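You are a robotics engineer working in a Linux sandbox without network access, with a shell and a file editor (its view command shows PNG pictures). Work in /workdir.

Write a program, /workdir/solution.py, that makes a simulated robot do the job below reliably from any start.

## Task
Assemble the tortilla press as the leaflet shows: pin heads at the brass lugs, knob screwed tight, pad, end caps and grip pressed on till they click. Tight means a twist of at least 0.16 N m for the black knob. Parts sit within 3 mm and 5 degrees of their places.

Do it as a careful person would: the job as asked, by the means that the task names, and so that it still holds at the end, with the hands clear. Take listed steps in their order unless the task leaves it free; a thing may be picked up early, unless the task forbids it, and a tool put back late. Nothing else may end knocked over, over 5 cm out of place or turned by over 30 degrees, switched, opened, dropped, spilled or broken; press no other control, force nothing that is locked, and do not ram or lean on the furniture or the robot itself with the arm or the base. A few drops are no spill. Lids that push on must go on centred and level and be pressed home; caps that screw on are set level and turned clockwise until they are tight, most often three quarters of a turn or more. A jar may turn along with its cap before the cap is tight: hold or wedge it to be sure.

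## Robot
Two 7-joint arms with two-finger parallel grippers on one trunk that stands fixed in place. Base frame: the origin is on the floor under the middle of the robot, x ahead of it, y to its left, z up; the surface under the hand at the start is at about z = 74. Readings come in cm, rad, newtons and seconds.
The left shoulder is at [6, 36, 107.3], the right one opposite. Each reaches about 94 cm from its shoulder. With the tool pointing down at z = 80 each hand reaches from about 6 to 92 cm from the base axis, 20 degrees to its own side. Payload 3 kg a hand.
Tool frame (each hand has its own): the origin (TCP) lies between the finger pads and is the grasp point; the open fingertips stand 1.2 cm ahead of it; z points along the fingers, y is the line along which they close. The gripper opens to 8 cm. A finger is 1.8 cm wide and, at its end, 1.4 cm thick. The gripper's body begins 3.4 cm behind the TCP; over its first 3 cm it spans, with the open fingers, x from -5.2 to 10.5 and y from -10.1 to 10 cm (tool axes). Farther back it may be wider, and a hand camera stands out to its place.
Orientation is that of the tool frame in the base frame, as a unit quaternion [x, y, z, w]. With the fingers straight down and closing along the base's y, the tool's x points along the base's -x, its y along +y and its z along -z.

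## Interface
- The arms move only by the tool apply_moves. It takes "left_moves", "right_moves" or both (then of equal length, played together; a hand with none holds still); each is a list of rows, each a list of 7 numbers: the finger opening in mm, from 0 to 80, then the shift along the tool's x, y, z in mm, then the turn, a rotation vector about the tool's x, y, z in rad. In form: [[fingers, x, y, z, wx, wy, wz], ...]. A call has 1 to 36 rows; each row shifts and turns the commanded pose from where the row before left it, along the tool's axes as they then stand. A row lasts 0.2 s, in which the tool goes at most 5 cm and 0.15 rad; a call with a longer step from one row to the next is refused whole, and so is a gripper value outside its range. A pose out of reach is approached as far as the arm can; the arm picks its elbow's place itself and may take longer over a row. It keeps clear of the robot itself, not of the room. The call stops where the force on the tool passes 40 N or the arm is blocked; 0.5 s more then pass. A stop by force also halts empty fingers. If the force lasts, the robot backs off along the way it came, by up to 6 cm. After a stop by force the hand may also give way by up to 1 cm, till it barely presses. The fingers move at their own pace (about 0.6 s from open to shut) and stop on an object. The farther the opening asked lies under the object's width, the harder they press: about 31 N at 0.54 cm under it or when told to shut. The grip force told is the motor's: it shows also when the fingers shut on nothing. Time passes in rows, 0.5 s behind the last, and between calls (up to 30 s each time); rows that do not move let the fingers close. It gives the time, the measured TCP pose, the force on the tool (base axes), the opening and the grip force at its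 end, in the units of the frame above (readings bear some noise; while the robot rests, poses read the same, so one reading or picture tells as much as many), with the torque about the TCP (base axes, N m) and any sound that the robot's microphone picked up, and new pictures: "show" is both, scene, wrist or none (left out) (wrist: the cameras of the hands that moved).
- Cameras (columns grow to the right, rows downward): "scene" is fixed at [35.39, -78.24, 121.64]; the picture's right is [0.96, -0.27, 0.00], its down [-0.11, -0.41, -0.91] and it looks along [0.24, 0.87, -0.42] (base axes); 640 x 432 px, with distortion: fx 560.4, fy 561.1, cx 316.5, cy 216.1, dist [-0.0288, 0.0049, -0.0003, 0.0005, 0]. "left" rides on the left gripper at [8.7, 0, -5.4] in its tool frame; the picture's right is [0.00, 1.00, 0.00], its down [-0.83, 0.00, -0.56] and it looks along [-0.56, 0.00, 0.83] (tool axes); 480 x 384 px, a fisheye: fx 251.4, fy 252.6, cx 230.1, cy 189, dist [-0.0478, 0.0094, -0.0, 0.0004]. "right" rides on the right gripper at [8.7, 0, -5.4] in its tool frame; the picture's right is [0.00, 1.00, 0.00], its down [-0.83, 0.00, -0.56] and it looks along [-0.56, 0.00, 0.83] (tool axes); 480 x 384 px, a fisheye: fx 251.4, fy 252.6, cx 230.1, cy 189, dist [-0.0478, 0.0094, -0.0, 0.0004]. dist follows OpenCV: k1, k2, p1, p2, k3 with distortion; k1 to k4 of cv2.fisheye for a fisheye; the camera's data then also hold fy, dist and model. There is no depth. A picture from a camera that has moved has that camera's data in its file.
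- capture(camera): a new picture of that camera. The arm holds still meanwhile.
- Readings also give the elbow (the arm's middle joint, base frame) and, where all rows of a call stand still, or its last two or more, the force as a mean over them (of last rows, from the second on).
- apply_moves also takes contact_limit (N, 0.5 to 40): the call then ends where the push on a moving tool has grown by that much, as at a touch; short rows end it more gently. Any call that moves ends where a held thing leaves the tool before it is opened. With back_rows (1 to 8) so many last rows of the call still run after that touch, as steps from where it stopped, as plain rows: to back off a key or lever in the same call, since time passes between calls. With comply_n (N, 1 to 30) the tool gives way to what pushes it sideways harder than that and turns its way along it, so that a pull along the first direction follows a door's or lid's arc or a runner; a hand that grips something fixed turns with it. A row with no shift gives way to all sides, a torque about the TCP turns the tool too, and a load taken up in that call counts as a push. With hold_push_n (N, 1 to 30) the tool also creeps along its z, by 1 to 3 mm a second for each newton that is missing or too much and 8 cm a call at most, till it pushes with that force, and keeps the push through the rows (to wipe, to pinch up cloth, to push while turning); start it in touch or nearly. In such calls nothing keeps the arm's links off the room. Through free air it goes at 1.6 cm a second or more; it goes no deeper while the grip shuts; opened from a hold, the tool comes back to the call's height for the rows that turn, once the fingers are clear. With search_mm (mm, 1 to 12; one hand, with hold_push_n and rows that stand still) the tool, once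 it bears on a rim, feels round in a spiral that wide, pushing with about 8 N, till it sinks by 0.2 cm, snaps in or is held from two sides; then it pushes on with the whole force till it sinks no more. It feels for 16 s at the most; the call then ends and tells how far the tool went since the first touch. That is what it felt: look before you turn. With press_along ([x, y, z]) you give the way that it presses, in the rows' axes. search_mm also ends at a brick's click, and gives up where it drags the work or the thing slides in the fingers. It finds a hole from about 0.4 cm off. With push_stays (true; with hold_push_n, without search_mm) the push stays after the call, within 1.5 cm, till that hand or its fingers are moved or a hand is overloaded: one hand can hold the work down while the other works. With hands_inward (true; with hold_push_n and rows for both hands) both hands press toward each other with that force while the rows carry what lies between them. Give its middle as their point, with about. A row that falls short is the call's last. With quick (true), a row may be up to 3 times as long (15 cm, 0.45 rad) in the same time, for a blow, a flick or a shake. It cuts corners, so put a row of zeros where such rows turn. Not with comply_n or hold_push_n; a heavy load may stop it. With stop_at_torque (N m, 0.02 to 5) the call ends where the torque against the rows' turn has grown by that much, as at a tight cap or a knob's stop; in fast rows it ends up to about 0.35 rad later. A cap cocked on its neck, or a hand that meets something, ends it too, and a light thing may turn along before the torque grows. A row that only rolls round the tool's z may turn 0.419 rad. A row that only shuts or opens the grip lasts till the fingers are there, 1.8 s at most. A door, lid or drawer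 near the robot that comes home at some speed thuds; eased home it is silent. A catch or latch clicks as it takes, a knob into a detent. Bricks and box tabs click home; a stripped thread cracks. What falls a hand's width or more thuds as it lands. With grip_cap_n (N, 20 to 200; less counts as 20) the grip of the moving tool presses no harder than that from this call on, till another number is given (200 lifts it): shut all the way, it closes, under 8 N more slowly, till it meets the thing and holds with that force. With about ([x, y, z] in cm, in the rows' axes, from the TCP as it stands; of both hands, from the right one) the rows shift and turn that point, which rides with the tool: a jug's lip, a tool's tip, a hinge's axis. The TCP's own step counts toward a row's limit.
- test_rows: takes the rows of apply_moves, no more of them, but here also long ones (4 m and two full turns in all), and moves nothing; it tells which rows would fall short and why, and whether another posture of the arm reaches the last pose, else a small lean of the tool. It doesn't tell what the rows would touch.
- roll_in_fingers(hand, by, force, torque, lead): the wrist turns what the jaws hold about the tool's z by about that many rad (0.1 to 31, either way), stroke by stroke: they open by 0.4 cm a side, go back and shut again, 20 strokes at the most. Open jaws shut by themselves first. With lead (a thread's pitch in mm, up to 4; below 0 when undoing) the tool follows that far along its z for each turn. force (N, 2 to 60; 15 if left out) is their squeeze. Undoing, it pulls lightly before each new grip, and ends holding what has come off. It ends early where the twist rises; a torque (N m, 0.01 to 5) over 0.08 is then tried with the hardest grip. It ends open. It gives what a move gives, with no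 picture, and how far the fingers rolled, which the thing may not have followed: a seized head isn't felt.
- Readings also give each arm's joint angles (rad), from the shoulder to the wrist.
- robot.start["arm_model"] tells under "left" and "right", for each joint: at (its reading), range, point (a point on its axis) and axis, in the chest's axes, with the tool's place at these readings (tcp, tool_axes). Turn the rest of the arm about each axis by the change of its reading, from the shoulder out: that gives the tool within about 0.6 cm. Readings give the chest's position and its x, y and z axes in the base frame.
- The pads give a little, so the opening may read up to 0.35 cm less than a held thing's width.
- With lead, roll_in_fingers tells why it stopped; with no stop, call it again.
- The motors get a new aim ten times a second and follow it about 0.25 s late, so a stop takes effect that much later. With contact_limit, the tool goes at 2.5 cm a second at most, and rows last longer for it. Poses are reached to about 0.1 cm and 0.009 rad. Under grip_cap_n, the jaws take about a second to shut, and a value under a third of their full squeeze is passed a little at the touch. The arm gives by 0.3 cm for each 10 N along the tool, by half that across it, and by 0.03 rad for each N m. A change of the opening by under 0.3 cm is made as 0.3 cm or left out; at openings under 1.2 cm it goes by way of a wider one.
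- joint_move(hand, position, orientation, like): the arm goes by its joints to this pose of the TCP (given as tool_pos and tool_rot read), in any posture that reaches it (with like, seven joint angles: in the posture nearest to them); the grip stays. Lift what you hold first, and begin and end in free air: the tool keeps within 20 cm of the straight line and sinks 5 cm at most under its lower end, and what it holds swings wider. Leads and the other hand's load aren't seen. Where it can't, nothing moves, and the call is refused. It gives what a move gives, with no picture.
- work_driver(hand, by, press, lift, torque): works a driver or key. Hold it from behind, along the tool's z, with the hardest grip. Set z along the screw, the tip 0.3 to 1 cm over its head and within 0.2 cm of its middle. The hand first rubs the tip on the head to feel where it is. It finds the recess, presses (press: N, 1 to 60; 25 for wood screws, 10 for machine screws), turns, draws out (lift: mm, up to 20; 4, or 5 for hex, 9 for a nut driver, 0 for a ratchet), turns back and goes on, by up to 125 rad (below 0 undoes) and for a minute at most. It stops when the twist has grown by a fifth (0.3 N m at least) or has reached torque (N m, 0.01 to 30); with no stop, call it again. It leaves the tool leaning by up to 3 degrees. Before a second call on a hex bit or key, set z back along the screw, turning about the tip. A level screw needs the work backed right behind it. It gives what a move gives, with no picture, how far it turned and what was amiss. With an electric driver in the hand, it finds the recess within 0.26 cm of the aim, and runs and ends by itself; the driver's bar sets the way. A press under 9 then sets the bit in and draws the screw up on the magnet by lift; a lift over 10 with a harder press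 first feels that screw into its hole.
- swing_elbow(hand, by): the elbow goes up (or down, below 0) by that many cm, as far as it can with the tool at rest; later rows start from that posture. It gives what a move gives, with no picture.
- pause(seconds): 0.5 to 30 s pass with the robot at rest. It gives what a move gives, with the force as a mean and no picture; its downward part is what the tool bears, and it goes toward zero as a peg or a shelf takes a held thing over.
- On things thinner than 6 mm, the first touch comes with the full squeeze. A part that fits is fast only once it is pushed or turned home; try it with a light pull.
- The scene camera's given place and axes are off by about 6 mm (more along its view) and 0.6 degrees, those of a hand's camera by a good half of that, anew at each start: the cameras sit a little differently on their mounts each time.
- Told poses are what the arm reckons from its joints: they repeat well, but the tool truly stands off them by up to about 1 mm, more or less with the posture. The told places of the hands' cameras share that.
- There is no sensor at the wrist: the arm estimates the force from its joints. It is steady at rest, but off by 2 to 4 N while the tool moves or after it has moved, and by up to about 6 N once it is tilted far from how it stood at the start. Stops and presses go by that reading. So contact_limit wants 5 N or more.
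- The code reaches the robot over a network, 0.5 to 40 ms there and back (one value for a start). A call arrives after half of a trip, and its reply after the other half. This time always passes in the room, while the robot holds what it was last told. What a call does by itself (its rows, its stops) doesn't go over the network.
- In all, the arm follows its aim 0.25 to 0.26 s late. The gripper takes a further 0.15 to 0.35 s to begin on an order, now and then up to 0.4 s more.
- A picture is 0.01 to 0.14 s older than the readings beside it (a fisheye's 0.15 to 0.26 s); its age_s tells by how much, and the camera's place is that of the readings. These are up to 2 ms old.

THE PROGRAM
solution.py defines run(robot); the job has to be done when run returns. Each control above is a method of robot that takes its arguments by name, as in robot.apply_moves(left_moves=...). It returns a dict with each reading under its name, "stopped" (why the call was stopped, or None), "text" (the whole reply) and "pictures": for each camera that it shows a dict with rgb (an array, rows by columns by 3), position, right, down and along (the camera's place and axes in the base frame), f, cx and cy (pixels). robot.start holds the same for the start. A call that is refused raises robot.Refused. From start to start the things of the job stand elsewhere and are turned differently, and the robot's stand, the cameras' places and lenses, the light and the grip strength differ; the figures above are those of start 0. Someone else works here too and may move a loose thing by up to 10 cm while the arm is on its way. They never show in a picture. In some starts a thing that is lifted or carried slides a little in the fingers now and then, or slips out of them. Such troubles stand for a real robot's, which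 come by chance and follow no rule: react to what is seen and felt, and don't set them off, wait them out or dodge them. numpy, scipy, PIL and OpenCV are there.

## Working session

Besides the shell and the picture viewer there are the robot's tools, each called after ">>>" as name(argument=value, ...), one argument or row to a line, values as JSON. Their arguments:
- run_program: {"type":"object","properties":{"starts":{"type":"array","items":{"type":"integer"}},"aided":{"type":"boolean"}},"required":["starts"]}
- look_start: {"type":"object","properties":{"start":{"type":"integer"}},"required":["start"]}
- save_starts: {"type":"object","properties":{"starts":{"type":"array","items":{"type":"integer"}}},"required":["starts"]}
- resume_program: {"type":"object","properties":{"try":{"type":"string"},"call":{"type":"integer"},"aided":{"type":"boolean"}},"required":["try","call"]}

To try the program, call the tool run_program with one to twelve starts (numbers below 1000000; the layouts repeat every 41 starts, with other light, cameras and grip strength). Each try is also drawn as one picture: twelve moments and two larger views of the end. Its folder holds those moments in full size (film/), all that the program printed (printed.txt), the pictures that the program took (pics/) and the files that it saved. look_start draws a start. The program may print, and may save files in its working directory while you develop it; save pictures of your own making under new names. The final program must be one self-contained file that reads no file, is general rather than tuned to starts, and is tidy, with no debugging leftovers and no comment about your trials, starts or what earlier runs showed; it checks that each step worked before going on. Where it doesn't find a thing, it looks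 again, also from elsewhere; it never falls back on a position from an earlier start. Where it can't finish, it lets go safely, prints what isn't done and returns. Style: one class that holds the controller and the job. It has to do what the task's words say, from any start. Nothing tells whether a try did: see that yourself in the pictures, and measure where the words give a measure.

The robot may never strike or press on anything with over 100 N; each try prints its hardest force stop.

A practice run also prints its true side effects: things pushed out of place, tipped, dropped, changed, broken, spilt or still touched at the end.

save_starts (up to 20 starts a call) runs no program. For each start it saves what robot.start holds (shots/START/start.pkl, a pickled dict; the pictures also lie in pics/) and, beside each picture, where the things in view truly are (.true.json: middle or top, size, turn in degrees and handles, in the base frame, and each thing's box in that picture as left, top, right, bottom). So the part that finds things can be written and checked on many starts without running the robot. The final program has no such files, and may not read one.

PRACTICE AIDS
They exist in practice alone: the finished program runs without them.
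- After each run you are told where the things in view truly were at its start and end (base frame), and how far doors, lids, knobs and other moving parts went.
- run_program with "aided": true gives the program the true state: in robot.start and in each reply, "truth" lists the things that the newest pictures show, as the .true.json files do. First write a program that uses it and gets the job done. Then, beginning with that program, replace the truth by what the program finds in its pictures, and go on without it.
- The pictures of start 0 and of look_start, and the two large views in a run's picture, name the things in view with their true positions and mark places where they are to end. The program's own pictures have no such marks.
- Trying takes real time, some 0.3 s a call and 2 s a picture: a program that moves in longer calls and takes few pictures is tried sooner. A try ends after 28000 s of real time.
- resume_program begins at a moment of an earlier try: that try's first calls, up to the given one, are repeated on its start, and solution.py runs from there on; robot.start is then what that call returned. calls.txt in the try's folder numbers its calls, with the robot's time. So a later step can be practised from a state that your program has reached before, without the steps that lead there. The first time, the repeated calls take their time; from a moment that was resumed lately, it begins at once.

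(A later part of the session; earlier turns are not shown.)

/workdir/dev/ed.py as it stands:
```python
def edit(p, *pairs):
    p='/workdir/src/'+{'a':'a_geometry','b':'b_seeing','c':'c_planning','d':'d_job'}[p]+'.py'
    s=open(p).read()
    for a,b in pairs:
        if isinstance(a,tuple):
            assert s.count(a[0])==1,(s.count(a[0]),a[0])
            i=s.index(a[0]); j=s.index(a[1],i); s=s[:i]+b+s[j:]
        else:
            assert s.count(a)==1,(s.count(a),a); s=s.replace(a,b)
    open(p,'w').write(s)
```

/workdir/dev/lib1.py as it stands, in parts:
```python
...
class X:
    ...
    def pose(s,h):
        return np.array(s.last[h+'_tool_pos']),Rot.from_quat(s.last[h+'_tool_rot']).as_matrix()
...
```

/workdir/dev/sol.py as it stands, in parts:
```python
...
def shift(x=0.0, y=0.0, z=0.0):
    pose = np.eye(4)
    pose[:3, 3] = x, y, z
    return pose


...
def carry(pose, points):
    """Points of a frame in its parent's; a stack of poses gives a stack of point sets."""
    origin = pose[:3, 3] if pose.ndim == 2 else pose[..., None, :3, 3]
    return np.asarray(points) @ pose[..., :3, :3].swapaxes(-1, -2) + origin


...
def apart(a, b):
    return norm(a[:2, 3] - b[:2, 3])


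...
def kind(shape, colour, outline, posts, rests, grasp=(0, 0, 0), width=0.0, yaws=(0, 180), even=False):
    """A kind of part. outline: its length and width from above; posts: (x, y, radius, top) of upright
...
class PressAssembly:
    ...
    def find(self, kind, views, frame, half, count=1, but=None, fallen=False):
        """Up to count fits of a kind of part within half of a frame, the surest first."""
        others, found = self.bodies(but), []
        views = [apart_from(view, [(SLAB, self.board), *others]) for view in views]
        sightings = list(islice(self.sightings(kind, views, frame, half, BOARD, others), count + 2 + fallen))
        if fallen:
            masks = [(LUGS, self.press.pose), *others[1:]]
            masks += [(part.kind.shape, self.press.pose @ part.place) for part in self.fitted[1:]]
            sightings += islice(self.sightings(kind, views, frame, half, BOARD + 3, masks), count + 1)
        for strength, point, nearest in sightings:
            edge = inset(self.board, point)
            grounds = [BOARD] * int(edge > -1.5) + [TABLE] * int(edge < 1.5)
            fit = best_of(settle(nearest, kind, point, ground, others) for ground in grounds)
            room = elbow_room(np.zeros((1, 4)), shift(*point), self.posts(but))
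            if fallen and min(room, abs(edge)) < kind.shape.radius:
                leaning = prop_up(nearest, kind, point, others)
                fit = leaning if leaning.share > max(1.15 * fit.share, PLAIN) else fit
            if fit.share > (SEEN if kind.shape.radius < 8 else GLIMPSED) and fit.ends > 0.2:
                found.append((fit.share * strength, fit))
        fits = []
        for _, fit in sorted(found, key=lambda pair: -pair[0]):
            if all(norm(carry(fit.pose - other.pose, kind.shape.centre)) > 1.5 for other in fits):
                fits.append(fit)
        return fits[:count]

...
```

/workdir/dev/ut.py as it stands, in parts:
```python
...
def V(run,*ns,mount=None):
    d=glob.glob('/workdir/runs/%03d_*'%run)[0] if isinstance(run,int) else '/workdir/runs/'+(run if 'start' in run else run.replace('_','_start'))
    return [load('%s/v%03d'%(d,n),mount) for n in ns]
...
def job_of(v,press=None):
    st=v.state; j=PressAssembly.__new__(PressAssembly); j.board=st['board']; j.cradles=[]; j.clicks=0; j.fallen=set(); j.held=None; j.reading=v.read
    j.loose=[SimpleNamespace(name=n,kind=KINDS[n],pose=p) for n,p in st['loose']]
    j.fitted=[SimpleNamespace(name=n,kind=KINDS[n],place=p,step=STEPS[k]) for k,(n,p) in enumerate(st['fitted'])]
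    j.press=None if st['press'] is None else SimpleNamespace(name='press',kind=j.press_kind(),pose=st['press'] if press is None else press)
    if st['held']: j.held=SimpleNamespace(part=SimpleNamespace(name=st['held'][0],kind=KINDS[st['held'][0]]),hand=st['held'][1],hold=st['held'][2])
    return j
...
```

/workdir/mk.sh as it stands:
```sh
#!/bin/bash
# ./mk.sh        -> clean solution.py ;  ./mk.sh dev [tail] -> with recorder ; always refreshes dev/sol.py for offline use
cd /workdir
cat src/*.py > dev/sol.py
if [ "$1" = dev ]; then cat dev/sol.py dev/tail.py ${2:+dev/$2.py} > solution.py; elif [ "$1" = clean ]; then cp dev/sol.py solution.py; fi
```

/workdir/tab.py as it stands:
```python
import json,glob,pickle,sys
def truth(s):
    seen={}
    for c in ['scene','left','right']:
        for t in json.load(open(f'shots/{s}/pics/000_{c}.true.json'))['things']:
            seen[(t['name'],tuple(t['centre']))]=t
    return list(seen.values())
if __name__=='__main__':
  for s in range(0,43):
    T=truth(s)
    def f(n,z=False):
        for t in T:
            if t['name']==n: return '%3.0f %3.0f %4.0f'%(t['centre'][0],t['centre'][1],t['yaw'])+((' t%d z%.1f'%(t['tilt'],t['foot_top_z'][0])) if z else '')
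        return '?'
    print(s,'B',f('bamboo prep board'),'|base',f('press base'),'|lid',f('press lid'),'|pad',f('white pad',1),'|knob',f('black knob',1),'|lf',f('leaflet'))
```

>>> run_program(
  starts=[5034,2,9,13,17,21,22,28],
  aided=true,
)

```text
start 5034: the program ran to its end; ended at 1467 s after 719 calls; force stops 0; side effects: none; picture: runs/045_start5034/film.png
truly, at the start (base frame, cm): press base middle [59.4, -4.7, 79.3], turned 86.0 degrees; press lid middle [52.5, 28.7, 76.9], turned -23.0 degrees; press lever middle [51.0, -38.5, 76.2], turned -90.0 degrees; steel pin middle [37.9, -24.3, 77.0], turned -180.0 degrees; steel pin middle [44.4, -24.3, 77.0], turned -180.0 degrees; white pad middle [35.6, 6.8, 76.3], turned -23.0 degrees; black knob middle [34.8, 33.6, 76.8], turned -171.0 degrees; wooden grip middle [57.7, -31.5, 76.7], turned -90.0 degrees; black end cap middle [53.5, -18.1, 76.2], turned 89.0 degrees; black end cap middle [59.5, -23.6, 76.2], turned 89.0 degrees; leaflet middle [83.9, 0.4, 87.3], turned -89.0 degrees; bamboo prep board middle [50.5, -3.0, 75.5], turned -90.0 degrees
truly, at the end (base frame, cm): press base middle [52.2, 1.0, 79.3], turned 147.0 degrees; press lid middle [53.1, 2.3, 79.3], turned 147.0 degrees; press lever middle [52.2, 0.9, 81.9], turned 147.0 degrees; steel pin middle [46.6, -7.9, 81.9], turned 57.0 degrees; steel pin middle [57.9, 9.7, 79.1], turned 57.0 degrees; white pad middle [52.5, 1.5, 80.2], turned -34.0 degrees; black knob middle [49.0, 5.5, 80.0], turned -86.0 degrees; wooden grip middle [58.5, 10.7, 81.9], turned 147.0 degrees; black end cap middle [60.5, 8.1, 79.1], turned 57.0 degrees; black end cap middle [49.1, -9.5, 81.9], turned -123.0 degrees
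TEST lever -4 False
TEST grip -2.8 False
The press is assembled.
setbacks: ['the pin had to be searched for', 'the pin had to be searched for']

start 2: the program ran to its end; ended at 1525 s after 769 calls; force stops 0; side effects: none; picture: runs/045_start2/film.png
truly, at the start (base frame, cm): press base middle [59.4, 6.6, 79.3], turned -1.0 degrees; press lid middle [75.3, 40.7, 76.9], turned -26.0 degrees; press lever middle [71.3, -25.9, 76.2], turned -90.0 degrees; steel pin middle [58.2, -11.8, 77.0], turned -180.0 degrees; steel pin middle [64.7, -11.7, 77.0], turned -180.0 degrees; white pad middle [53.6, 23.3, 76.3], turned -17.0 degrees; black knob middle [57.3, 36.4, 76.8], turned -71.0 degrees; wooden grip middle [78.0, -18.9, 76.7], turned -90.0 degrees; black end cap middle [73.7, -5.5, 76.2], turned 92.0 degrees; black end cap middle [79.7, -11.0, 76.2], turned 92.0 degrees; bamboo prep board middle [70.6, 9.5, 75.5], turned -90.0 degrees
truly, at the end (base frame, cm): press base middle [56.5, 6.9, 79.3], turned 13.0 degrees; press lid middle [56.9, 5.4, 79.3], turned 13.0 degrees; press lever middle [56.4, 6.9, 82.0], turned 13.0 degrees; steel pin middle [58.9, -3.3, 79.1], turned -76.0 degrees; steel pin middle [54.0, 17.0, 81.9], turned -77.0 degrees; white pad middle [56.7, 6.3, 80.2], turned 12.0 degrees; black knob middle [62.1, 6.1, 80.0], turned -94.0 degrees; wooden grip middle [59.1, -4.5, 81.9], turned 13.0 degrees; black end cap middle [55.9, -4.0, 79.1], turned -77.0 degrees; black end cap middle [51.1, 16.3, 81.9], turned 104.0 degrees
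TEST lever 6.4 False
TEST grip 2.6 False
The press is assembled.
setbacks: ["the pad didn't go home", 'the lever has shifted in the fingers', 'the grip has shifted in the fingers']

start 9: the program ran to its end; ended at 1354 s after 637 calls; force stops 0; side effects: none; picture: runs/045_start9/film.png
truly, at the start (base frame, cm): press base middle [57.2, 8.2, 79.3], turned -91.0 degrees; press lid middle [61.3, 29.6, 76.9], turned 76.0 degrees; press lever middle [55.2, -27.3, 76.2], turned -91.0 degrees; steel pin middle [42.3, -12.8, 77.0], turned 179.0 degrees; steel pin middle [48.8, -12.9, 77.0], turned 179.0 degrees; white pad middle [39.1, 28.5, 76.3], turned 50.0 degrees; black knob middle [44.8, 45.8, 76.8], turned -143.0 degrees; wooden grip middle [62.1, -20.4, 76.7], turned -91.0 degrees; black end cap middle [58.0, -6.9, 76.2], turned 89.0 degrees; black end cap middle [63.9, -12.5, 76.2], turned 89.0 degrees; bamboo prep board middle [55.2, 8.2, 75.5], turned -91.0 degrees; leaflet middle [89.5, 14.4, 87.3], turned -95.0 degrees
truly, at the end (base frame, cm): press base middle [51.6, 4.4, 79.3], turned -47.0 degrees; press lid middle [50.5, 3.5, 79.3], turned -47.0 degrees; press lever middle [51.6, 4.4, 82.0], turned -47.0 degrees; steel pin middle [43.9, -2.6, 79.1], turned -138.0 degrees; steel pin middle [59.3, 11.5, 81.9], turned -137.0 degrees; white pad middle [51.3, 4.2, 80.2], turned -47.0 degrees; black knob middle [53.7, -0.7, 80.0], turned 166.0 degrees; wooden grip middle [43.1, -3.5, 81.9], turned -47.0 degrees; black end cap middle [41.9, -0.3, 79.1], turned -138.0 degrees; black end cap middle [57.3, 13.8, 81.9], turned -141.0 degrees
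TEST lever 4 True
TEST grip 1.5 False
The press is assembled.
setbacks: ["the lever isn't on its seat"]

start 13: the program ran to its end; ended at 1622 s after 793 calls; force stops 0; side effects: none; picture: runs/045_start13/film.png
truly, at the start (base frame, cm): press base middle [54.9, -4.8, 79.3], turned -110.0 degrees; press lid middle [65.2, 23.6, 76.9], turned 12.0 degrees; press lever middle [61.8, -39.4, 76.2], turned -89.0 degrees; steel pin middle [48.5, -25.4, 77.0], turned -179.0 degrees; steel pin middle [55.0, -25.3, 77.0], turned -179.0 degrees; white pad middle [45.6, 11.8, 76.3], turned -163.0 degrees; black knob middle [46.0, 32.8, 76.8], turned -54.0 degrees; wooden grip middle [68.5, -32.3, 76.7], turned -89.0 degrees; black end cap middle [64.0, -19.0, 76.2], turned 91.0 degrees; black end cap middle [70.1, -24.4, 76.2], turned 91.0 degrees; bamboo prep board middle [60.8, -3.9, 75.5], turned -89.0 degrees
truly, at the end (base frame, cm): press base middle [55.0, 3.5, 79.3], turned -66.0 degrees; press lid middle [53.5, 2.8, 79.3], turned -66.0 degrees; press lever middle [55.0, 3.5, 82.0], turned -66.0 degrees; steel pin middle [45.4, -0.8, 79.1], turned -156.0 degrees; steel pin middle [64.5, 7.9, 81.9], turned -156.0 degrees; white pad middle [54.4, 3.3, 80.2], turned 114.0 degrees; black knob middle [55.2, -2.1, 80.0], turned -81.0 degrees; wooden grip middle [44.3, -1.2, 81.9], turned 90.0 degrees; black end cap middle [44.1, 2.0, 79.1], turned -156.0 degrees; black end cap middle [63.2, 10.6, 81.9], turned 24.0 degrees
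TEST lever 6.4 False
TEST grip 2.6 False
The press is assembled.
setbacks: ["the fingers didn't close on the part", 'a part slipped out of the fingers', 'the lever has shifted in the fingers', 'the grip has shifted in the fingers', 'a part slipped out of the fingers']

start 17: the program ran to its end; ended at 1740 s after 794 calls; force stops 0; side effects: none; picture: runs/045_start17/film.png
truly, at the start (base frame, cm): press base middle [67.6, 5.1, 79.3], turned -90.0 degrees; press lid middle [74.1, 30.2, 76.9], turned -75.0 degrees; press lever middle [66.0, -30.4, 76.2], turned -90.0 degrees; steel pin middle [53.0, -16.1, 77.0], turned 180.0 degrees; steel pin middle [59.5, -16.1, 77.0], turned 180.0 degrees; white pad middle [50.1, 25.8, 76.3], turned 58.0 degrees; black knob middle [49.9, 39.3, 76.8], turned -172.0 degrees; wooden grip middle [72.8, -23.4, 76.7], turned -90.0 degrees; black end cap middle [68.6, -10.0, 76.2], turned 89.0 degrees; black end cap middle [74.5, -15.5, 76.2], turned 89.0 degrees; bamboo prep board middle [65.6, 5.1, 75.5], turned -90.0 degrees
truly, at the end (base frame, cm): press base middle [57.5, -0.1, 79.3], turned -47.0 degrees; press lid middle [56.4, -1.1, 79.3], turned -47.0 degrees; press lever middle [57.5, -0.1, 81.9], turned -47.0 degrees; steel pin middle [49.9, -7.2, 79.1], turned -137.0 degrees; steel pin middle [65.1, 7.1, 81.9], turned -137.0 degrees; white pad middle [57.2, -0.4, 80.2], turned -47.0 degrees; black knob middle [59.6, -5.2, 80.0], turned 141.0 degrees; wooden grip middle [49.0, -8.1, 81.9], turned -47.0 degrees; black end cap middle [47.8, -5.0, 79.1], turned 43.0 degrees; black end cap middle [63.0, 9.3, 81.9], turned 47.0 degrees
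TEST lever 6.4 True
TEST grip -1.5 False
The press is assembled.
setbacks: ["the lever isn't on its seat", 'the lever had to be searched for']

start 21: the program ran to its end; ended at 1321 s after 623 calls; force stops 0; side effects: none; picture: runs/045_start21/film.png
truly, at the start (base frame, cm): press base middle [65.2, 1.7, 79.3], turned 90.0 degrees; press lid middle [66.6, 32.0, 76.9], turned 101.0 degrees; press lever middle [62.9, -36.6, 76.2], turned -88.0 degrees; steel pin middle [49.3, -22.8, 77.0], turned -178.0 degrees; steel pin middle [55.8, -22.6, 77.0], turned -178.0 degrees; white pad middle [46.8, 15.2, 76.3], turned 62.0 degrees; black knob middle [46.0, 35.7, 76.8], turned -13.0 degrees; wooden grip middle [69.4, -29.4, 76.7], turned -88.0 degrees; black end cap middle [64.7, -16.1, 76.2], turned 91.0 degrees; black end cap middle [70.9, -21.4, 76.2], turned 91.0 degrees; bamboo prep board middle [61.2, -1.1, 75.5], turned -88.0 degrees; leaflet middle [95.8, 3.7, 87.3], turned -86.0 degrees
truly, at the end (base frame, cm): press base middle [57.2, -5.3, 79.3], turned 138.0 degrees; press lid middle [58.3, -4.1, 79.3], turned 138.0 degrees; press lever middle [57.2, -5.3, 82.0], turned 138.0 degrees; steel pin middle [50.2, -13.1, 81.9], turned 48.0 degrees; steel pin middle [64.3, 2.4, 79.1], turned 48.0 degrees; white pad middle [57.7, -4.8, 80.2], turned -42.0 degrees; black knob middle [54.8, -0.2, 80.0], turned -65.0 degrees; wooden grip middle [64.9, 3.4, 81.9], turned 138.0 degrees; black end cap middle [66.5, 0.4, 79.1], turned 48.0 degrees; black end cap middle [52.5, -15.1, 81.9], turned 48.0 degrees
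TEST lever -4 False
TEST grip -2.8 False
The press is assembled.
setbacks: []

start 22: the program ran to its end; ended at 1618 s after 786 calls; force stops 0; side effects: none; picture: runs/045_start22/film.png
truly, at the start (base frame, cm): press base middle [73.8, -5.9, 79.3], turned 78.0 degrees; press lid middle [62.8, 22.6, 76.9], turned 83.0 degrees; press lever middle [66.0, -39.9, 76.2], turned -90.0 degrees; steel pin middle [52.8, -25.7, 77.0], turned -180.0 degrees; steel pin middle [59.3, -25.7, 77.0], turned -180.0 degrees; white pad middle [50.8, 6.6, 76.3], turned 176.0 degrees; black knob middle [47.7, 36.2, 76.8], turned 50.0 degrees; wooden grip middle [72.7, -32.9, 76.7], turned -90.0 degrees; black end cap middle [68.4, -19.5, 76.2], turned 90.0 degrees; black end cap middle [74.4, -24.9, 76.2], turned 90.0 degrees; bamboo prep board middle [65.3, -4.4, 75.5], turned -90.0 degrees
truly, at the end (base frame, cm): press base middle [55.6, -5.6, 79.3], turned 139.0 degrees; press lid middle [56.7, -4.4, 79.3], turned 139.0 degrees; press lever middle [55.6, -5.6, 81.9], turned 139.0 degrees; steel pin middle [62.6, 2.2, 79.1], turned 49.0 degrees; steel pin middle [48.8, -13.6, 81.9], turned 49.0 degrees; white pad middle [56.1, -5.2, 80.2], turned 140.0 degrees; black knob middle [53.1, -0.7, 80.0], turned 15.0 degrees; wooden grip middle [63.2, 3.2, 81.9], turned 139.0 degrees; black end cap middle [64.9, 0.2, 79.1], turned 49.0 degrees; black end cap middle [51.1, -15.5, 81.9], turned 43.0 degrees
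TEST lever 4 True
TEST grip 1.5 False
The press is assembled.
setbacks: ["the lever isn't on its seat"]

start 28: the program ran to its end; ended at 1357 s after 681 calls; force stops 0; side effects: none; picture: runs/045_start28/film.png
truly, at the start (base frame, cm): press base middle [63.8, 0.4, 79.3], turned -92.0 degrees; press lid middle [67.8, 26.8, 76.9], turned -120.0 degrees; press lever middle [61.0, -35.0, 76.2], turned -92.0 degrees; steel pin middle [48.5, -20.3, 77.0], turned 178.0 degrees; steel pin middle [54.9, -20.5, 77.0], turned 178.0 degrees; white pad middle [48.5, 8.3, 76.3], turned 24.0 degrees; black knob middle [46.7, 38.5, 76.8], turned 121.0 degrees; wooden grip middle [68.0, -28.3, 76.7], turned -92.0 degrees; black end cap middle [64.3, -14.7, 76.2], turned 87.0 degrees; black end cap middle [70.0, -20.5, 76.2], turned 87.0 degrees; bamboo prep board middle [61.8, 0.5, 75.5], turned -92.0 degrees
truly, at the end (base frame, cm): press base middle [56.5, -2.4, 79.3], turned -62.0 degrees; press lid middle [55.2, -3.1, 79.3], turned -62.0 degrees; press lever middle [56.5, -2.3, 82.0], turned -62.0 degrees; steel pin middle [47.4, -7.1, 79.1], turned -152.0 degrees; steel pin middle [65.7, 2.6, 81.9], turned -152.0 degrees; white pad middle [56.1, -2.6, 80.2], turned -62.0 degrees; black knob middle [57.2, -7.9, 80.0], turned 48.0 degrees; wooden grip middle [46.2, -7.7, 81.9], turned -62.0 degrees; black end cap middle [45.9, -4.5, 79.1], turned -152.0 degrees; black end cap middle [64.3, 5.3, 81.9], turned 30.0 degrees
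TEST lever -4 False
TEST grip -2.8 False
The press is assembled.
setbacks: ['the lever has shifted in the fingers', 'the grip has shifted in the fingers']
```

```bash
cd /workdir; grep -v "joint t" runs/045_start5034/log.txt | grep -B8 -A8 "SETBACK" | cut -c1-190 | head -50; echo ------; grep -A7 "TEST off" runs/045_start21/log.txt runs/045_start5034/log.txt -h | grep -v "joint t" | cut -c1-170; echo ------; grep -v "joint t" runs/045_start13/log.txt | grep "grip\|SETBACK" | tail -22 | cut -c1-190
```

```text
  > survey @119
   find press v028 | share 0.47 at [52.63  1.38 75.4 ] h -124 up 1.00 err [ 0.03 -0.12  0.  ] dyaw 0.2 tilt 0
   find lever v028 | share 0.56 at [ 51.05 -38.44  76.2 ] h 0 up 1.00 err [ 0.05  0.06 -0.  ] dyaw 0.1 tilt 90
   find grip v028 | share 0.69 at [ 57.82 -31.52  76.7 ] h -1 up 1.00 err [ 0.14 -0.02 -0.  ] dyaw -0.6 tilt 90
   find knob v028 | share 0.62 at [34.82 33.56 75.4 ] h 20 up 1.00 err [ 0.02 -0.04 -0.02] dyaw 101.2 tilt 0
   find pad v028 | share 0.64 at [35.64  6.77 75.4 ] h -114 up 1.00 err [ 0.04 -0.03 -0.  ] dyaw 179.2 tilt 0
   find pin v028 | share 0.54 at [ 44.95 -26.69  76.3 ] h 86 up 1.00 err [ 0.7  -0.08 -0.93] dyaw 176.3 tilt 90 | share 0.54 at [ 38.18 -26.67  76.3 ] h 87 up 1.00 err [ 0.4  -0.06 -0.93] dy
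   find cap v028 | share 0.53 at [ 53.53 -18.14  76.2 ] h -98 up 1.00 err [ 0.02 -0.05 -0.  ] dyaw 82.8 tilt 90 | share 0.55 at [ 59.58 -23.61  76.2 ] h -98 up 1.00 err [ 0.08 -0.03 -0.  ] d
  !! SETBACK the pin had to be searched for
> recover @137
 > locate press @137
  find press v030 | share 0.58 at [52.67  1.45 75.4 ] h -124 up 1.00 err [ 0.07 -0.05  0.  ] dyaw 0.4 tilt 0
 measure lid ['v029', 'v030'] share 0.59 misfit [-0.05  0.08 -0.   -0.    0.    0.33] err [ 0.02  0.01 -0.  ] dyaw -0.5 tilt 0
 press ['v029', 'v030'] share 0.65 at [52.58  1.45] -123.9 err [-0.02 -0.05  0.  ] dyaw 0.1 tilt 0
> do_step 1 pin @148
 > locate pin @148
  find pin v032 | share 0.64 at [ 37.96 -26.59  77.  ] h 89 up 1.00 err [0.08 0.04 0.  ] dyaw 179.5 tilt 90
--
   find cap v039 | share 0.53 at [ 53.55 -18.12  76.2 ] h -98 up 1.00 err [ 0.04 -0.04 -0.  ] dyaw 82.6 tilt 90 | share 0.54 at [ 59.6 -23.6  76.2] h -82 up 1.00 err [ 0.11 -0.01 -0.  ] dyaw
   find press v042 | share 0.51 at [52.65  1.44 75.4 ] h -124 up 1.00 err [ 0.05 -0.06  0.  ] dyaw 0.2 tilt 0
   find lever v042 | share 0.56 at [ 51.04 -38.45  76.2 ] h 0 up 1.00 err [ 0.04  0.05 -0.  ] dyaw 0.0 tilt 90
   find grip v042 | share 0.69 at [ 57.78 -31.5   76.7 ] h -0 up 1.00 err [ 0.1 -0.  -0. ] dyaw -0.2 tilt 90
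   find knob v042 | share 0.65 at [34.85 33.57 75.4 ] h -200 up 1.00 err [ 0.05 -0.03 -0.02] dyaw -119.0 tilt 0
   find pad v042 | share 0.64 at [35.63  6.77 75.4 ] h -111 up 1.00 err [ 0.03 -0.03  0.  ] dyaw -178.5 tilt 0
   find pin v042 | share 0.57 at [ 44.54 -26.61  77.  ] h 89 up 1.00 err [0.16 0.02 0.  ] dyaw 179.4 tilt 90 | share 0.53 at [ 38.17 -26.7   76.3 ] h 88 up 1.00 err [ 0.37 -0.09 -0.93] dyaw 
   find cap v042 | share 0.64 at [ 53.5  -18.11  76.2 ] h -84 up 1.00 err [ 0.01 -0.02  0.  ] dyaw 97.5 tilt 90 | share 0.63 at [ 59.54 -23.58  76.2 ] h -264 up 1.00 err [0.04 0.03 0.  ] dya
  !! SETBACK the pin had to be searched for
> recover @207
 > locate press @207
  find press v044 | share 0.58 at [52.66  1.44 75.4 ] h -124 up 1.00 err [ 0.06 -0.06  0.  ] dyaw 0.4 tilt 0
 measure lid ['v043', 'v044'] share 0.60 misfit [-0.04  0.08 -0.   -0.    0.    0.35] err [ 0.01  0.   -0.  ] dyaw -0.5 tilt 0
 press ['v043', 'v044'] share 0.66 at [52.58  1.45] -123.8 err [-0.02 -0.05  0.  ] dyaw 0.2 tilt 0
> do_step 1 pin @218
 > locate pin @218
  find pin v046 | share 0.53 at [ 44.44 -26.59  77.  ] h 90 up 1.00 err [0.04 0.03 0.  ] dyaw 179.8 tilt 90
------
  TEST off lever -4 blind False
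  .396 r apply {'contact_limit': 9} at [ 61.8  -36.58  76.76] F [0.9, 0.9, 0.3] op 3.12
  fingers r 0.0 1.56
 > line_up lever @398
  hold v071 share 0.50 [ 2.17 -0.01 -0.02 -0.01 -1.61  0.02] err [1.25 1.38 0.05] dyaw -0.4 tilt 90
  press ['v071'] share 0.61 at [57.55 -4.89] -132.1 err [0.05 0.01 0.  ] dyaw -0.1 tilt 0
  .404 r apply {'contact_limit': 9} at [57.03 -5.52 85.67] F [-0.1, 0.6, -1.2] op 1.56
--
   TEST off grip -2.8 blind False
   .558 r apply {'contact_limit': 9} at [ 67.14 -29.4   76.94] F [0.8, -0.1, -0.5] op 4.11
   fingers r 0.0 2.52
  > put_down @560
   hold v103 share 0.21 [-2.84  0.    0.15  0.02  2.34 -0.01] err [ 0.08 -0.05 -0.08] dyaw 0.3 tilt 87
   .565 r apply {'contact_limit': 6} at [56.29 13.63 76.99] F [2.4, -0.5, 3.4] op 2.52
   fingers r 3.4 3.43
--
  TEST off lever -4 blind False
  .502 r apply {'contact_limit': 9} at [ 49.94 -38.47  76.77] F [0.2, 0.6, 0.1] op 3.04
  fingers r 0.0 1.57
 > line_up lever @504
  hold v090 share 0.47 [ 1.89  0.    0.07  0.01 -2.3   0.  ] err [1.16 1.84 0.1 ] dyaw -0.1 tilt 90
  press ['v090'] share 0.67 at [52.5   1.48] -123.1 err [0.   0.08 0.01] dyaw -0.1 tilt 0
  .510 r apply {'contact_limit': 9} at [51.92  0.55 85.75] F [-0.2, 0.5, 0.0] op 1.57
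--
   TEST off grip -2.8 blind False
   .653 r apply {'contact_limit': 9} at [ 55.43 -31.42  76.92] F [-0.8, 1.0, 0.4] op 4.09
   fingers r 0.0 2.52
  > put_down @655
   hold v119 share 0.18 [-3.03 -0.03 -0.02 -0.07 -0.41  0.49] err [ 0.17 -0.03 -0.11] dyaw -0.3 tilt 90
   .660 r apply {'contact_limit': 6} at [ 50.36 -18.21  76.95] F [-0.3, 0.0, 1.1] op 2.52 stopped in row 23 (right hand): the force on the tool changed by as much as was 
   fingers r 3.4 3.43
------
  track grip ['v116'] share 0.76 err [ 0.   -0.02 -0.  ] dyaw -0.5 tilt 90
  TEST off grip 2.6 blind False
 > line_up grip @673
  !! SETBACK the grip has shifted in the fingers
> do_step 8 grip @699
 > locate grip @699
  find grip v123 | share 0.67 at [ 70.75 -31.7   76.7 ] h 41 up 1.00 err [-0.04  0.01 -0.  ] dyaw -0.4 tilt 90
 > pick right grip @710
  track grip ['v124'] share 0.68 err [ 0.    0.04 -0.  ] dyaw -0.1 tilt 90
 > line_up grip @718
  !! SETBACK a part slipped out of the fingers
> do_step 8 grip @733
 > locate grip @733
  find grip v128 | share 0.66 at [ 64.59 -18.21  76.7 ] h 35 up 1.00 err [ 0.01 -0.   -0.  ] dyaw -112.1 tilt 90
  find grip v130 | share 0.71 at [ 64.56 -18.22  76.7 ] h 35 up 1.00 err [-0.02 -0.01 -0.  ] dyaw -112.0 tilt 90
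 > pick right grip @750
  track grip ['v131'] share 0.68 err [ 0.04  0.06 -0.  ] dyaw -112.1 tilt 90
 > line_up grip @757
 > press_grip grip @765
  > slide_in grip @766
 > inspect grip @778
  measure grip ['v134', 'v135'] share 0.64 misfit [-0.   -0.01 -0.03 -0.    0.03  0.34] err [0.06 0.01 0.07] dyaw -155.8 tilt 90
```

View /workdir/runs/045_start13/film.png

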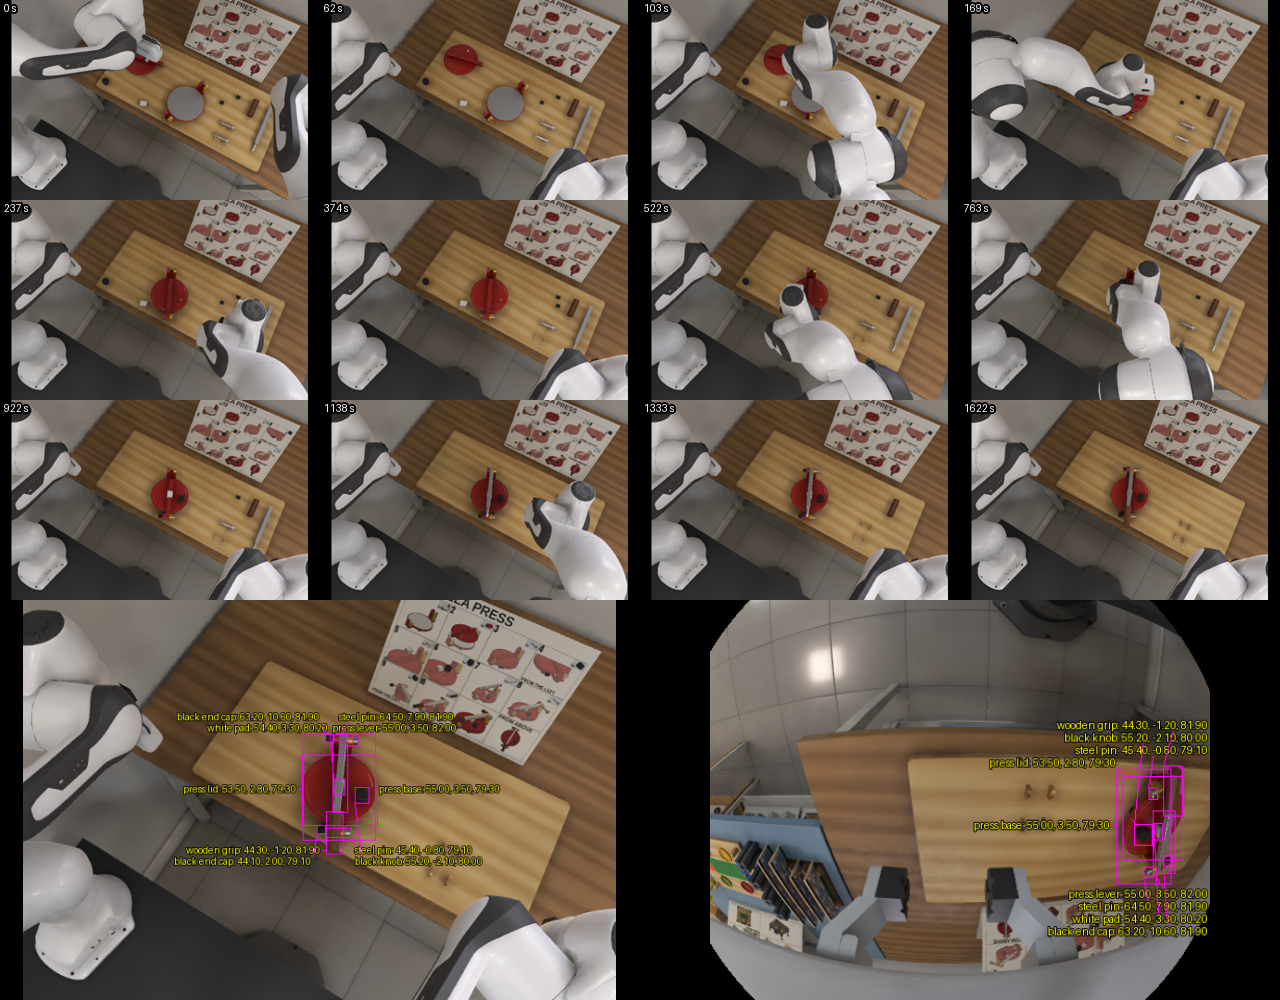

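```bash
cd /workdir && grep -n "" runs/045_start5034/log.txt | sed -n '/do_step 1 pin/,/pick .* pin/p' | grep -v "find \(lever\|grip\|knob\|pad\|cap\|press\)\|measure\| press \[" | cut -c1-175 | head -70
```

```text
71:> do_step 1 pin @96
72: > locate pin @96
73:  .98 l joint t 194 elbow [ -8.  24. 134.] q3 0.41 at [ 35.96  39.02 103.02] F [-0.3, 0.1, -1.7] op 7.98
74:  .101 r joint t 197 elbow [ 12. -34. 139.] q3 -0.04 at [ 44.58 -24.31  88.47] F [0.1, -0.1, 0.6] op 8.01
75:  .105 r joint t 204 elbow [ 11. -32. 139.] q3 0.83 at [ 44.62 -24.36  88.5 ] F [0.5, -0.5, 0.1] op 8.01
76:  find pin v021 | share 0.61 at [ 37.93 -26.6   77.  ] h 89 up 1.00 err [0.07 0.03 0.  ] dyaw 179.1 tilt 90
77:  .111 r joint t 216 elbow [  4. -28. 139.] q3 0.92 at [ 37.97 -24.27  88.48] F [-0.9, -0.2, 0.1] op 8.01
78:  find pin v023 | share 0.55 at [ 44.4  -26.58  77.  ] h 90 up 1.00 err [0.02 0.04 0.  ] dyaw 179.6 tilt 90
79:  .117 r joint t 228 elbow [ 11. -32. 139.] q3 0.92 at [ 44.41 -24.26  88.51] F [0.5, 1.1, -0.6] op 8.01
80:  find pin v025 | share 0.59 at [ 37.96 -26.59  77.  ] h 89 up 1.00 err [0.09 0.04 0.  ] dyaw 179.2 tilt 90
81:  > survey @119
82:   .121 r joint t 237 elbow [ -8. -24. 134.] q3 0.42 at [ 35.99 -39.02 103.  ] F [0.6, -0.8, 0.3] op 8.01
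83:   .124 l joint t 241 elbow [ 13.  29. 139.] q3 0.09 at [40.59 -0.03 94.36] F [0.4, 0.7, 0.6] op 7.98
84:   .128 l joint t 246 elbow [ -0.  25. 137.] q3 0.87 at [40.58 26.02 94.41] F [0.6, -0.1, -0.3] op 7.98
85:   .132 l joint t 250 elbow [ -8.  24. 134.] q3 0.43 at [ 35.97  39.03 103.01] F [-0.5, -0.2, 0.3] op 7.98
86:   .135 r joint t 253 elbow [ -1. -25. 137.] q3 0.92 at [ 40.52 -24.96  94.39] F [0.8, -0.2, 0.2] op 8.01
92:   find pin v028 | share 0.54 at [ 44.95 -26.69  76.3 ] h 86 up 1.00 err [ 0.7  -0.08 -0.93] dyaw 176.3 tilt 90 | share 0.54 at [ 38.18 -26.67  76.3 ] h 87 up 1.00 err [ 0.
94:  !! SETBACK the pin had to be searched for
95:> recover @137
96: > locate press @137
97:  .139 r joint t 268 elbow [ -8. -23. 134.] q3 0.45 at [ 35.98 -39.   102.98] F [1.0, -0.6, 0.7] op 8.01
98:  .142 l joint t 273 elbow [ 20.  26. 135.] q3 0.03 at [52.65  1.35 91.48] F [-0.8, 0.6, -0.4] op 7.98
99:  .146 l joint t 280 elbow [ 18.  24. 135.] q3 -0.25 at [52.61  1.38 91.53] F [-0.5, -1.4, -0.9] op 7.98
103:> do_step 1 pin @148
104: > locate pin @148
105:  .150 l joint t 289 elbow [ -8.  24. 134.] q3 0.41 at [ 36.02  39.05 103.04] F [0.2, 0.4, -1.0] op 7.98
106:  .153 r joint t 292 elbow [ 12. -34. 139.] q3 0.00 at [ 45.12 -24.31  88.43] F [0.3, 0.2, -0.1] op 8.01
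107:  .157 r joint t 300 elbow [ 12. -32. 139.] q3 0.91 at [ 45.11 -24.4   88.5 ] F [-0.8, 0.3, 1.2] op 8.01
108:  find pin v032 | share 0.64 at [ 37.96 -26.59  77.  ] h 89 up 1.00 err [0.08 0.04 0.  ] dyaw 179.5 tilt 90
109:  .163 r joint t 312 elbow [  4. -27. 139.] q3 0.93 at [ 38.   -24.23  88.51] F [-1.1, 0.5, 0.5] op 8.01
110:  find pin v034 | share 0.56 at [ 44.42 -26.57  77.  ] h 90 up 1.00 err [0.04 0.06 0.  ] dyaw 179.5 tilt 90
111:  .169 r joint t 324 elbow [ 11. -32. 139.] q3 0.86 at [ 44.4  -24.27  88.45] F [-0.3, -0.8, 1.5] op 8.01
112:  find pin v036 | share 0.61 at [ 37.94 -26.59  77.  ] h 89 up 1.00 err [0.07 0.03 0.  ] dyaw 179.3 tilt 90
113:  > survey @171
114:   .173 r joint t 333 elbow [ -8. -24. 134.] q3 0.41 at [ 36.02 -39.03 102.97] F [0.2, 0.8, 0.3] op 8.01
115:   .176 l joint t 337 elbow [ 13.  29. 139.] q3 0.12 at [40.54 -0.05 94.37] F [0.1, 0.5, -0.1] op 7.98
116:   .180 l joint t 342 elbow [ -1.  25. 137.] q3 0.88 at [40.6  25.95 94.37] F [0.0, 0.2, -0.9] op 7.98
117:   .184 l joint t 346 elbow [ -8.  24. 134.] q3 0.44 at [ 35.97  39.01 103.  ] F [0.9, -0.2, 0.0] op 7.98
118:   .187 r joint t 349 elbow [ -1. -25. 137.] q3 0.92 at [ 40.53 -25.02  94.42] F [0.6, -0.4, 1.0] op 8.01
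124:   find pin v039 | share 0.53 at [ 38.17 -26.7   76.3 ] h 88 up 1.00 err [ 0.37 -0.09 -0.93] dyaw 177.5 tilt 90
126:   .191 r joint t 365 elbow [ -8. -23. 134.] q3 0.44 at [ 36.01 -39.05 103.01] F [0.5, 0.6, 0.0] op 8.01
127:   .194 l joint t 369 elbow [ 19.  26. 136.] q3 0.02 at [52.59 -0.04 94.37] F [-0.5, 0.7, -0.5] op 7.98
128:   .198 l joint t 374 elbow [ 13.  34. 139.] q3 -0.14 at [52.57 25.93 94.43] F [-0.2, -0.4, -0.6] op 7.98
129:   .202 l joint t 379 elbow [ -8.  24. 134.] q3 0.41 at [ 35.99  39.02 103.03] F [-0.4, 0.3, 0.7] op 7.98
130:   .205 r joint t 383 elbow [ 14. -34. 139.] q3 0.05 at [ 52.52 -24.96  94.37] F [-1.2, 0.0, 0.0] op 8.01
136:   find pin v042 | share 0.57 at [ 44.54 -26.61  77.  ] h 89 up 1.00 err [0.16 0.02 0.  ] dyaw 179.4 tilt 90 | share 0.53 at [ 38.17 -26.7   76.3 ] h 88 up 1.00 err [ 0.37
138:  !! SETBACK the pin had to be searched for
139:> recover @207
140: > locate press @207
141:  .209 r joint t 403 elbow [ -8. -24. 134.] q3 0.41 at [ 35.95 -39.02 103.03] F [-0.7, 0.1, 0.6] op 8.01
142:  .212 l joint t 407 elbow [ 20.  26. 135.] q3 0.03 at [52.63  1.41 91.53] F [0.2, -0.4, 0.1] op 7.98
143:  .216 l joint t 414 elbow [ 19.  24. 135.] q3 -0.25 at [52.62  1.42 91.54] F [0.8, 0.6, -0.5] op 7.98
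147:> do_step 1 pin @218
148: > locate pin @218
149:  .220 l joint t 424 elbow [ -8.  24. 134.] q3 0.41 at [ 35.98  39.02 102.97] F [-0.1, -0.3, -0.3] op 7.98
150:  .223 r joint t 427 elbow [ 12. -34. 139.] q3 -0.05 at [ 44.6  -24.24  88.48] F [-0.1, -0.5, 0.6] op 8.01
151:  .227 r joint t 434 elbow [ 11. -32. 139.] q3 0.87 at [ 44.57 -24.31  88.5 ] F [-0.2, 0.2, 0.2] op 8.01
152:  find pin v046 | share 0.53 at [ 44.44 -26.59  77.  ] h 90 up 1.00 err [0.04 0.03 0.  ] dyaw 179.8 tilt 90
153: > pick right pin @229
```

```bash
cd /workdir && ./py - <<'E'
from ed import edit
edit('d',
('''        fits = []
        for _, fit in sorted(found, key=lambda pair: -pair[0]):
            if all(norm(carry(fit.pose - other.pose, kind.shape.centre)) > 1.5 for other in fits):
                fits.append(fit)
''','''        fits, taken = [], [pose for shape, pose in others if shape is kind.shape]
        for _, fit in sorted(found, key=lambda pair: -pair[0]):
            if all(norm(carry(fit.pose - pose, kind.shape.centre)) > 1.5 for pose in taken):
                fits.append(fit)
                taken.append(fit.pose)
'''),
('''        """Up to count fits of a kind of part within half of a frame, the surest first."""''',
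 '''        """Up to count fits of a kind of part within half of a frame, the surest first; a known twin is left out."""'''))
E
./mk.sh lib; grep -n "find pin" runs/045_start5034/log.txt | head -2 | cut -c1-260; ./py - <<'E'
from ut import *
for n in (21,32):
    vs=V('045_start5034',n-1,n); j=job_of(vs[1]); P=[p for p in j.loose if p.name=='pin']; print([p.pose[:3,3] for p in P])
    part=min(P,key=lambda p:apart(p.pose,vs[1].tool))
    mid=shift(*carry(part.pose,part.kind.shape.centre)-part.pose[:3,3])@part.pose
    print(n,[(round(f.share,2),f.pose[:3,3]) for f in j.find(part.kind,vs,mid,(14,14),but=part)])
E
timeout 500 ./py dev/t_find.py pin,cap '04[35]*' | cut -c1-200
```

```text
13: find pin v005 | share 0.52 at [ 44.55 -26.65  77.  ] h 89 up 1.00 err [ 0.21 -0.03  0.  ] dyaw 178.5 tilt 90 | share 0.54 at [ 38.17 -26.69  76.3 ] h 87 up 1.00 err [ 0.39 -0.08 -0.93] dyaw 177.0 tilt 90
76:  find pin v021 | share 0.61 at [ 37.93 -26.6   77.  ] h 89 up 1.00 err [0.07 0.03 0.  ] dyaw 179.1 tilt 90
[array([ 44.55, -26.65,  77.  ]), array([ 38.17, -26.69,  76.3 ])]
21 [(np.float64(0.55), array([ 44.42, -26.56,  77.  ]))]
[array([ 44.95, -26.69,  76.3 ]), array([ 38.18, -26.67,  76.3 ])]
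32 [(np.float64(0.54), array([ 44.44, -26.59,  77.  ]))]
87 ok of 87
```

```bash
cd /workdir; grep -h -A2 "> push_on pad" runs/04[1-5]_*/log.txt runs/03[78]_*/log.txt | grep "hold_push\|short_by" | sed -E 's/.* at \[([^]]*)\] F (\[[^]]*\]) op [0-9.]+ the [a-z]+ tool went since the first touch: /\1 \2 /' | awk '{printf "%s%s", $0, (/short_by/?"":"")"\n"}' | cut -c1-200 | awk '{$1="";$2=""; print}' | cut -c1-175 | head -75
```

```text
  81.15 [-1.6, -0.1, 1.1] [-0.26, 0.09, 0.01] stopped in row 3 (left hand): it sank and bears again, or is held from two sides; the commanded pose is now the measured one
 
  81.01 [-2.5, 0.0, 0.1] [0.06, 0.21, -0.11] heard: snap stopped in row 3 (left hand): it sank and bears again, or is held from two sides; the commanded pose is now the measur
  81.04 [1.0, -1.1, 2.3] [-0.19, 0.02, -0.11] heard: snap stopped in row 3 (left hand): it sank and bears again, or is held from two sides; the commanded pose is now the measu
  81.09 [-0.2, -0.7, 1.1] [-0.06, 0.12, -0.11] heard: snap stopped in row 3 (right hand): it sank and bears again, or is held from two sides; the commanded pose is now the mea
  81.13 [-0.3, 1.0, 3.3] [-0.35, 0.05, -0.11] heard: snap stopped in row 3 (left hand): it sank and bears again, or is held from two sides; the commanded pose is now the measu
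  81.09 [8.7, 0.0, 6.2] [-0.29, -0.05, -0.01]
 
  81.13 [2.3, 0.1, 1.4] [-0.01, 0.08, -0.1] heard: snap stopped in row 3 (left hand): it sank and bears again, or is held from two sides; the commanded pose is now the measure
  81.13 [-1.3, 0.1, 1.4] [-0.04, 0.18, -0.1] heard: snap stopped in row 3 (right hand): it sank and bears again, or is held from two sides; the commanded pose is now the measu
  81.2 [-0.2, 1.7, -0.4] [-0.07, -0.23, 0.02] stopped in row 3 (right hand): it sank and bears again, or is held from two sides; the commanded pose is now the measured one
 
  81.05 [-1.0, -1.3, 0.5] [0.03, 0.26, -0.12] heard: snap stopped in row 3 (right hand): it sank and bears again, or is held from two sides; the commanded pose is now the meas
  81.08 [-1.1, -0.2, 0.7] [-0.07, -0.22, -0.1] heard: snap stopped in row 3 (right hand): it sank and bears again, or is held from two sides; the commanded pose is now the mea
  81.14 [-8.3, -5.5, 9.7] [-0.04, 0.22, 0.0]
 
  81.03 [-1.0, 1.0, 0.5] [-0.34, -0.01, -0.11] heard: snap stopped in row 3 (left hand): it sank and bears again, or is held from two sides; the commanded pose is now the meas
  80.99 [-0.1, 0.6, 0.5] [-0.19, -0.15, -0.11] heard: snap stopped in row 3 (right hand): it sank and bears again, or is held from two sides; the commanded pose is now the mea
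  81.09 [-2.3, 0.2, 2.7] [0.12, 0.06, -0.12] heard: snap stopped in row 3 (left hand): it sank and bears again, or is held from two sides; the commanded pose is now the measur
  81.09 [-2.1, 0.5, 0.5] [-0.24, -0.1, -0.11] heard: snap stopped in row 3 (right hand): it sank and bears again, or is held from two sides; the commanded pose is now the meas
  81.08 [-0.6, 1.7, 0.4] [-0.21, -0.03, -0.11] heard: snap stopped in row 3 (left hand): it sank and bears again, or is held from two sides; the commanded pose is now the meas
  81.11 [-1.6, -0.4, 3.5] [0.06, 0.04, -1.43] heard: snap stopped in row 3 (left hand): it sank and bears again, or is held from two sides; the commanded pose is now the measu
  81.17 [-4.8, -2.0, 8.3] [-0.32, 0.11, -0.02]
 
  81. [-3.6, 1.7, 1.9] [-0.38, -0.16, -1.29] heard: snap stopped in row 3 (left hand): it sank and bears again, or is held from two sides; the commanded pose is now the measur
  81.12 [-0.3, 1.0, 2.2] [-0.26, -0.31, -0.1] heard: snap stopped in row 3 (right hand): it sank and bears again, or is held from two sides; the commanded pose is now the meas
  81.09 [-0.8, 0.3, 1.3] [-0.16, -0.18, -0.11] heard: snap stopped in row 3 (right hand): it sank and bears again, or is held from two sides; the commanded pose is now the mea
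  81.07 [1.0, -0.6, 1.7] [-0.16, -0.19, -0.1] heard: snap stopped in row 3 (right hand): it sank and bears again, or is held from two sides; the commanded pose is now the meas
  80.93 [0.1, 1.9, 0.9] [-0.11, -0.28, -0.1] heard: snap stopped in row 3 (right hand): it sank and bears again, or is held from two sides; the commanded pose is now the measu
  81.06 [-0.6, 0.8, 0.3] [-0.15, -0.09, -0.1] heard: snap stopped in row 3 (left hand): it sank and bears again, or is held from two sides; the commanded pose is now the measu
  80.98 [-0.4, -1.8, -0.3] [0.1, 0.13, -0.11] heard: snap stopped in row 3 (left hand): it sank and bears again, or is held from two sides; the commanded pose is now the measu
  81. [-0.6, 0.3, -0.4] [0.12, 0.0, -0.11] heard: snap stopped in row 3 (left hand): it sank and bears again, or is held from two sides; the commanded pose is now the measured
  81.18 [-1.6, 0.9, 1.2] [0.03, -0.28, 0.01] stopped in row 3 (right hand): it sank and bears again, or is held from two sides; the commanded pose is now the measured one
 
  81.06 [-0.6, 1.0, 0.3] [-0.29, 0.24, -1.18] heard: snap stopped in row 3 (right hand): it sank and bears again, or is held from two sides; the commanded pose is now the meas
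  81.1 [0.5, -1.9, 3.0] [-0.09, -0.19, -0.11] heard: snap stopped in row 3 (right hand): it sank and bears again, or is held from two sides; the commanded pose is now the meas
  80.94 [-0.1, -1.9, -1.3] [-0.3, 0.02, -0.12] heard: snap stopped in row 3 (right hand): it sank and bears again, or is held from two sides; the commanded pose is now the mea
  80.98 [0.5, 0.6, 0.5] [-0.18, -0.01, -0.1] heard: snap stopped in row 3 (left hand): it sank and bears again, or is held from two sides; the commanded pose is now the measur
  81.01 [0.2, 0.0, 0.0] [0.03, 0.23, -0.12] heard: snap stopped in row 3 (right hand): it sank and bears again, or is held from two sides; the commanded pose is now the measur
  81.01 [-4.2, 0.2, 2.4] [-0.08, -0.23, -0.11] heard: snap stopped in row 3 (right hand): it sank and bears again, or is held from two sides; the commanded pose is now the mea
  81.02 [0.6, -0.2, 0.0] [-0.23, 0.02, -0.1] heard: snap stopped in row 3 (left hand): it sank and bears again, or is held from two sides; the commanded pose is now the measur
  81.04 [-1.3, 0.1, -2.4] [-0.09, -0.13, -0.11] heard: snap stopped in row 3 (right hand): it sank and bears again, or is held from two sides; the commanded pose is now the me
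  81.09 [1.5, 0.2, 1.0] [-0.32, 0.09, -0.1] heard: snap stopped in row 3 (left hand): it sank and bears again, or is held from two sides; the commanded pose is now the measure
  81.26 [-0.8, 0.9, 2.2] [-0.2, -0.05, -0.1] heard: snap stopped in row 3 (left hand): it sank and bears again, or is held from two sides; the commanded pose is now the measur
  81.17 [-0.2, 0.7, 0.6] [0.18, -0.04, -0.1] heard: snap stopped in row 3 (left hand): it sank and bears again, or is held from two sides; the commanded pose is now the measur
  80.94 [-3.2, -1.5, -1.8] [0.04, 0.2, -0.1] heard: snap stopped in row 3 (left hand): it sank and bears again, or is held from two sides; the commanded pose is now the measur
  81.08 [1.3, 0.8, 2.5] [-0.28, 0.11, -0.1] heard: snap stopped in row 3 (left hand): it sank and bears again, or is held from two sides; the commanded pose is now the measure
  81.02 [-0.1, -1.2, 2.5] [0.0, -0.2, -1.2] heard: snap stopped in row 3 (right hand): it sank and bears again, or is held from two sides; the commanded pose is now the measur
  81.16 [1.5, -0.3, -0.3] [-0.11, -0.11, -0.1] heard: snap stopped in row 3 (right hand): it sank and bears again, or is held from two sides; the commanded pose is now the mea
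  81.1 [-1.0, 0.9, 3.9] [-0.05, -0.04, -1.19] heard: snap stopped in row 3 (right hand): it sank and bears again, or is held from two sides; the commanded pose is now the meas
  81.17 [-1.6, 0.9, -0.2] [0.05, -0.17, -0.11] heard: snap stopped in row 3 (right hand): it sank and bears again, or is held from two sides; the commanded pose is now the mea
  81.03 [-1.0, -0.9, 0.7] [-0.25, 0.07, -0.11] heard: snap stopped in row 3 (right hand): it sank and bears again, or is held from two sides; the commanded pose is now the mea
  81.05 [-2.3, 2.0, 2.0] [-0.03, -0.18, -0.11] heard: snap stopped in row 3 (right hand): it sank and bears again, or is held from two sides; the commanded pose is now the mea
  81.05 [-0.1, 0.3, 0.0] [-0.04, 0.36, -1.24] heard: snap stopped in row 3 (left hand): it sank and bears again, or is held from two sides; the commanded pose is now the measu
  81.03 [1.1, 0.7, 2.1] [-0.22, 0.02, -0.1] heard: snap stopped in row 3 (left hand): it sank and bears again, or is held from two sides; the commanded pose is now the measure
  81.02 [0.2, 0.9, 2.2] [0.09, 0.02, -1.21] heard: snap stopped in row 3 (left hand): it sank and bears again, or is held from two sides; the commanded pose is now the measure
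```

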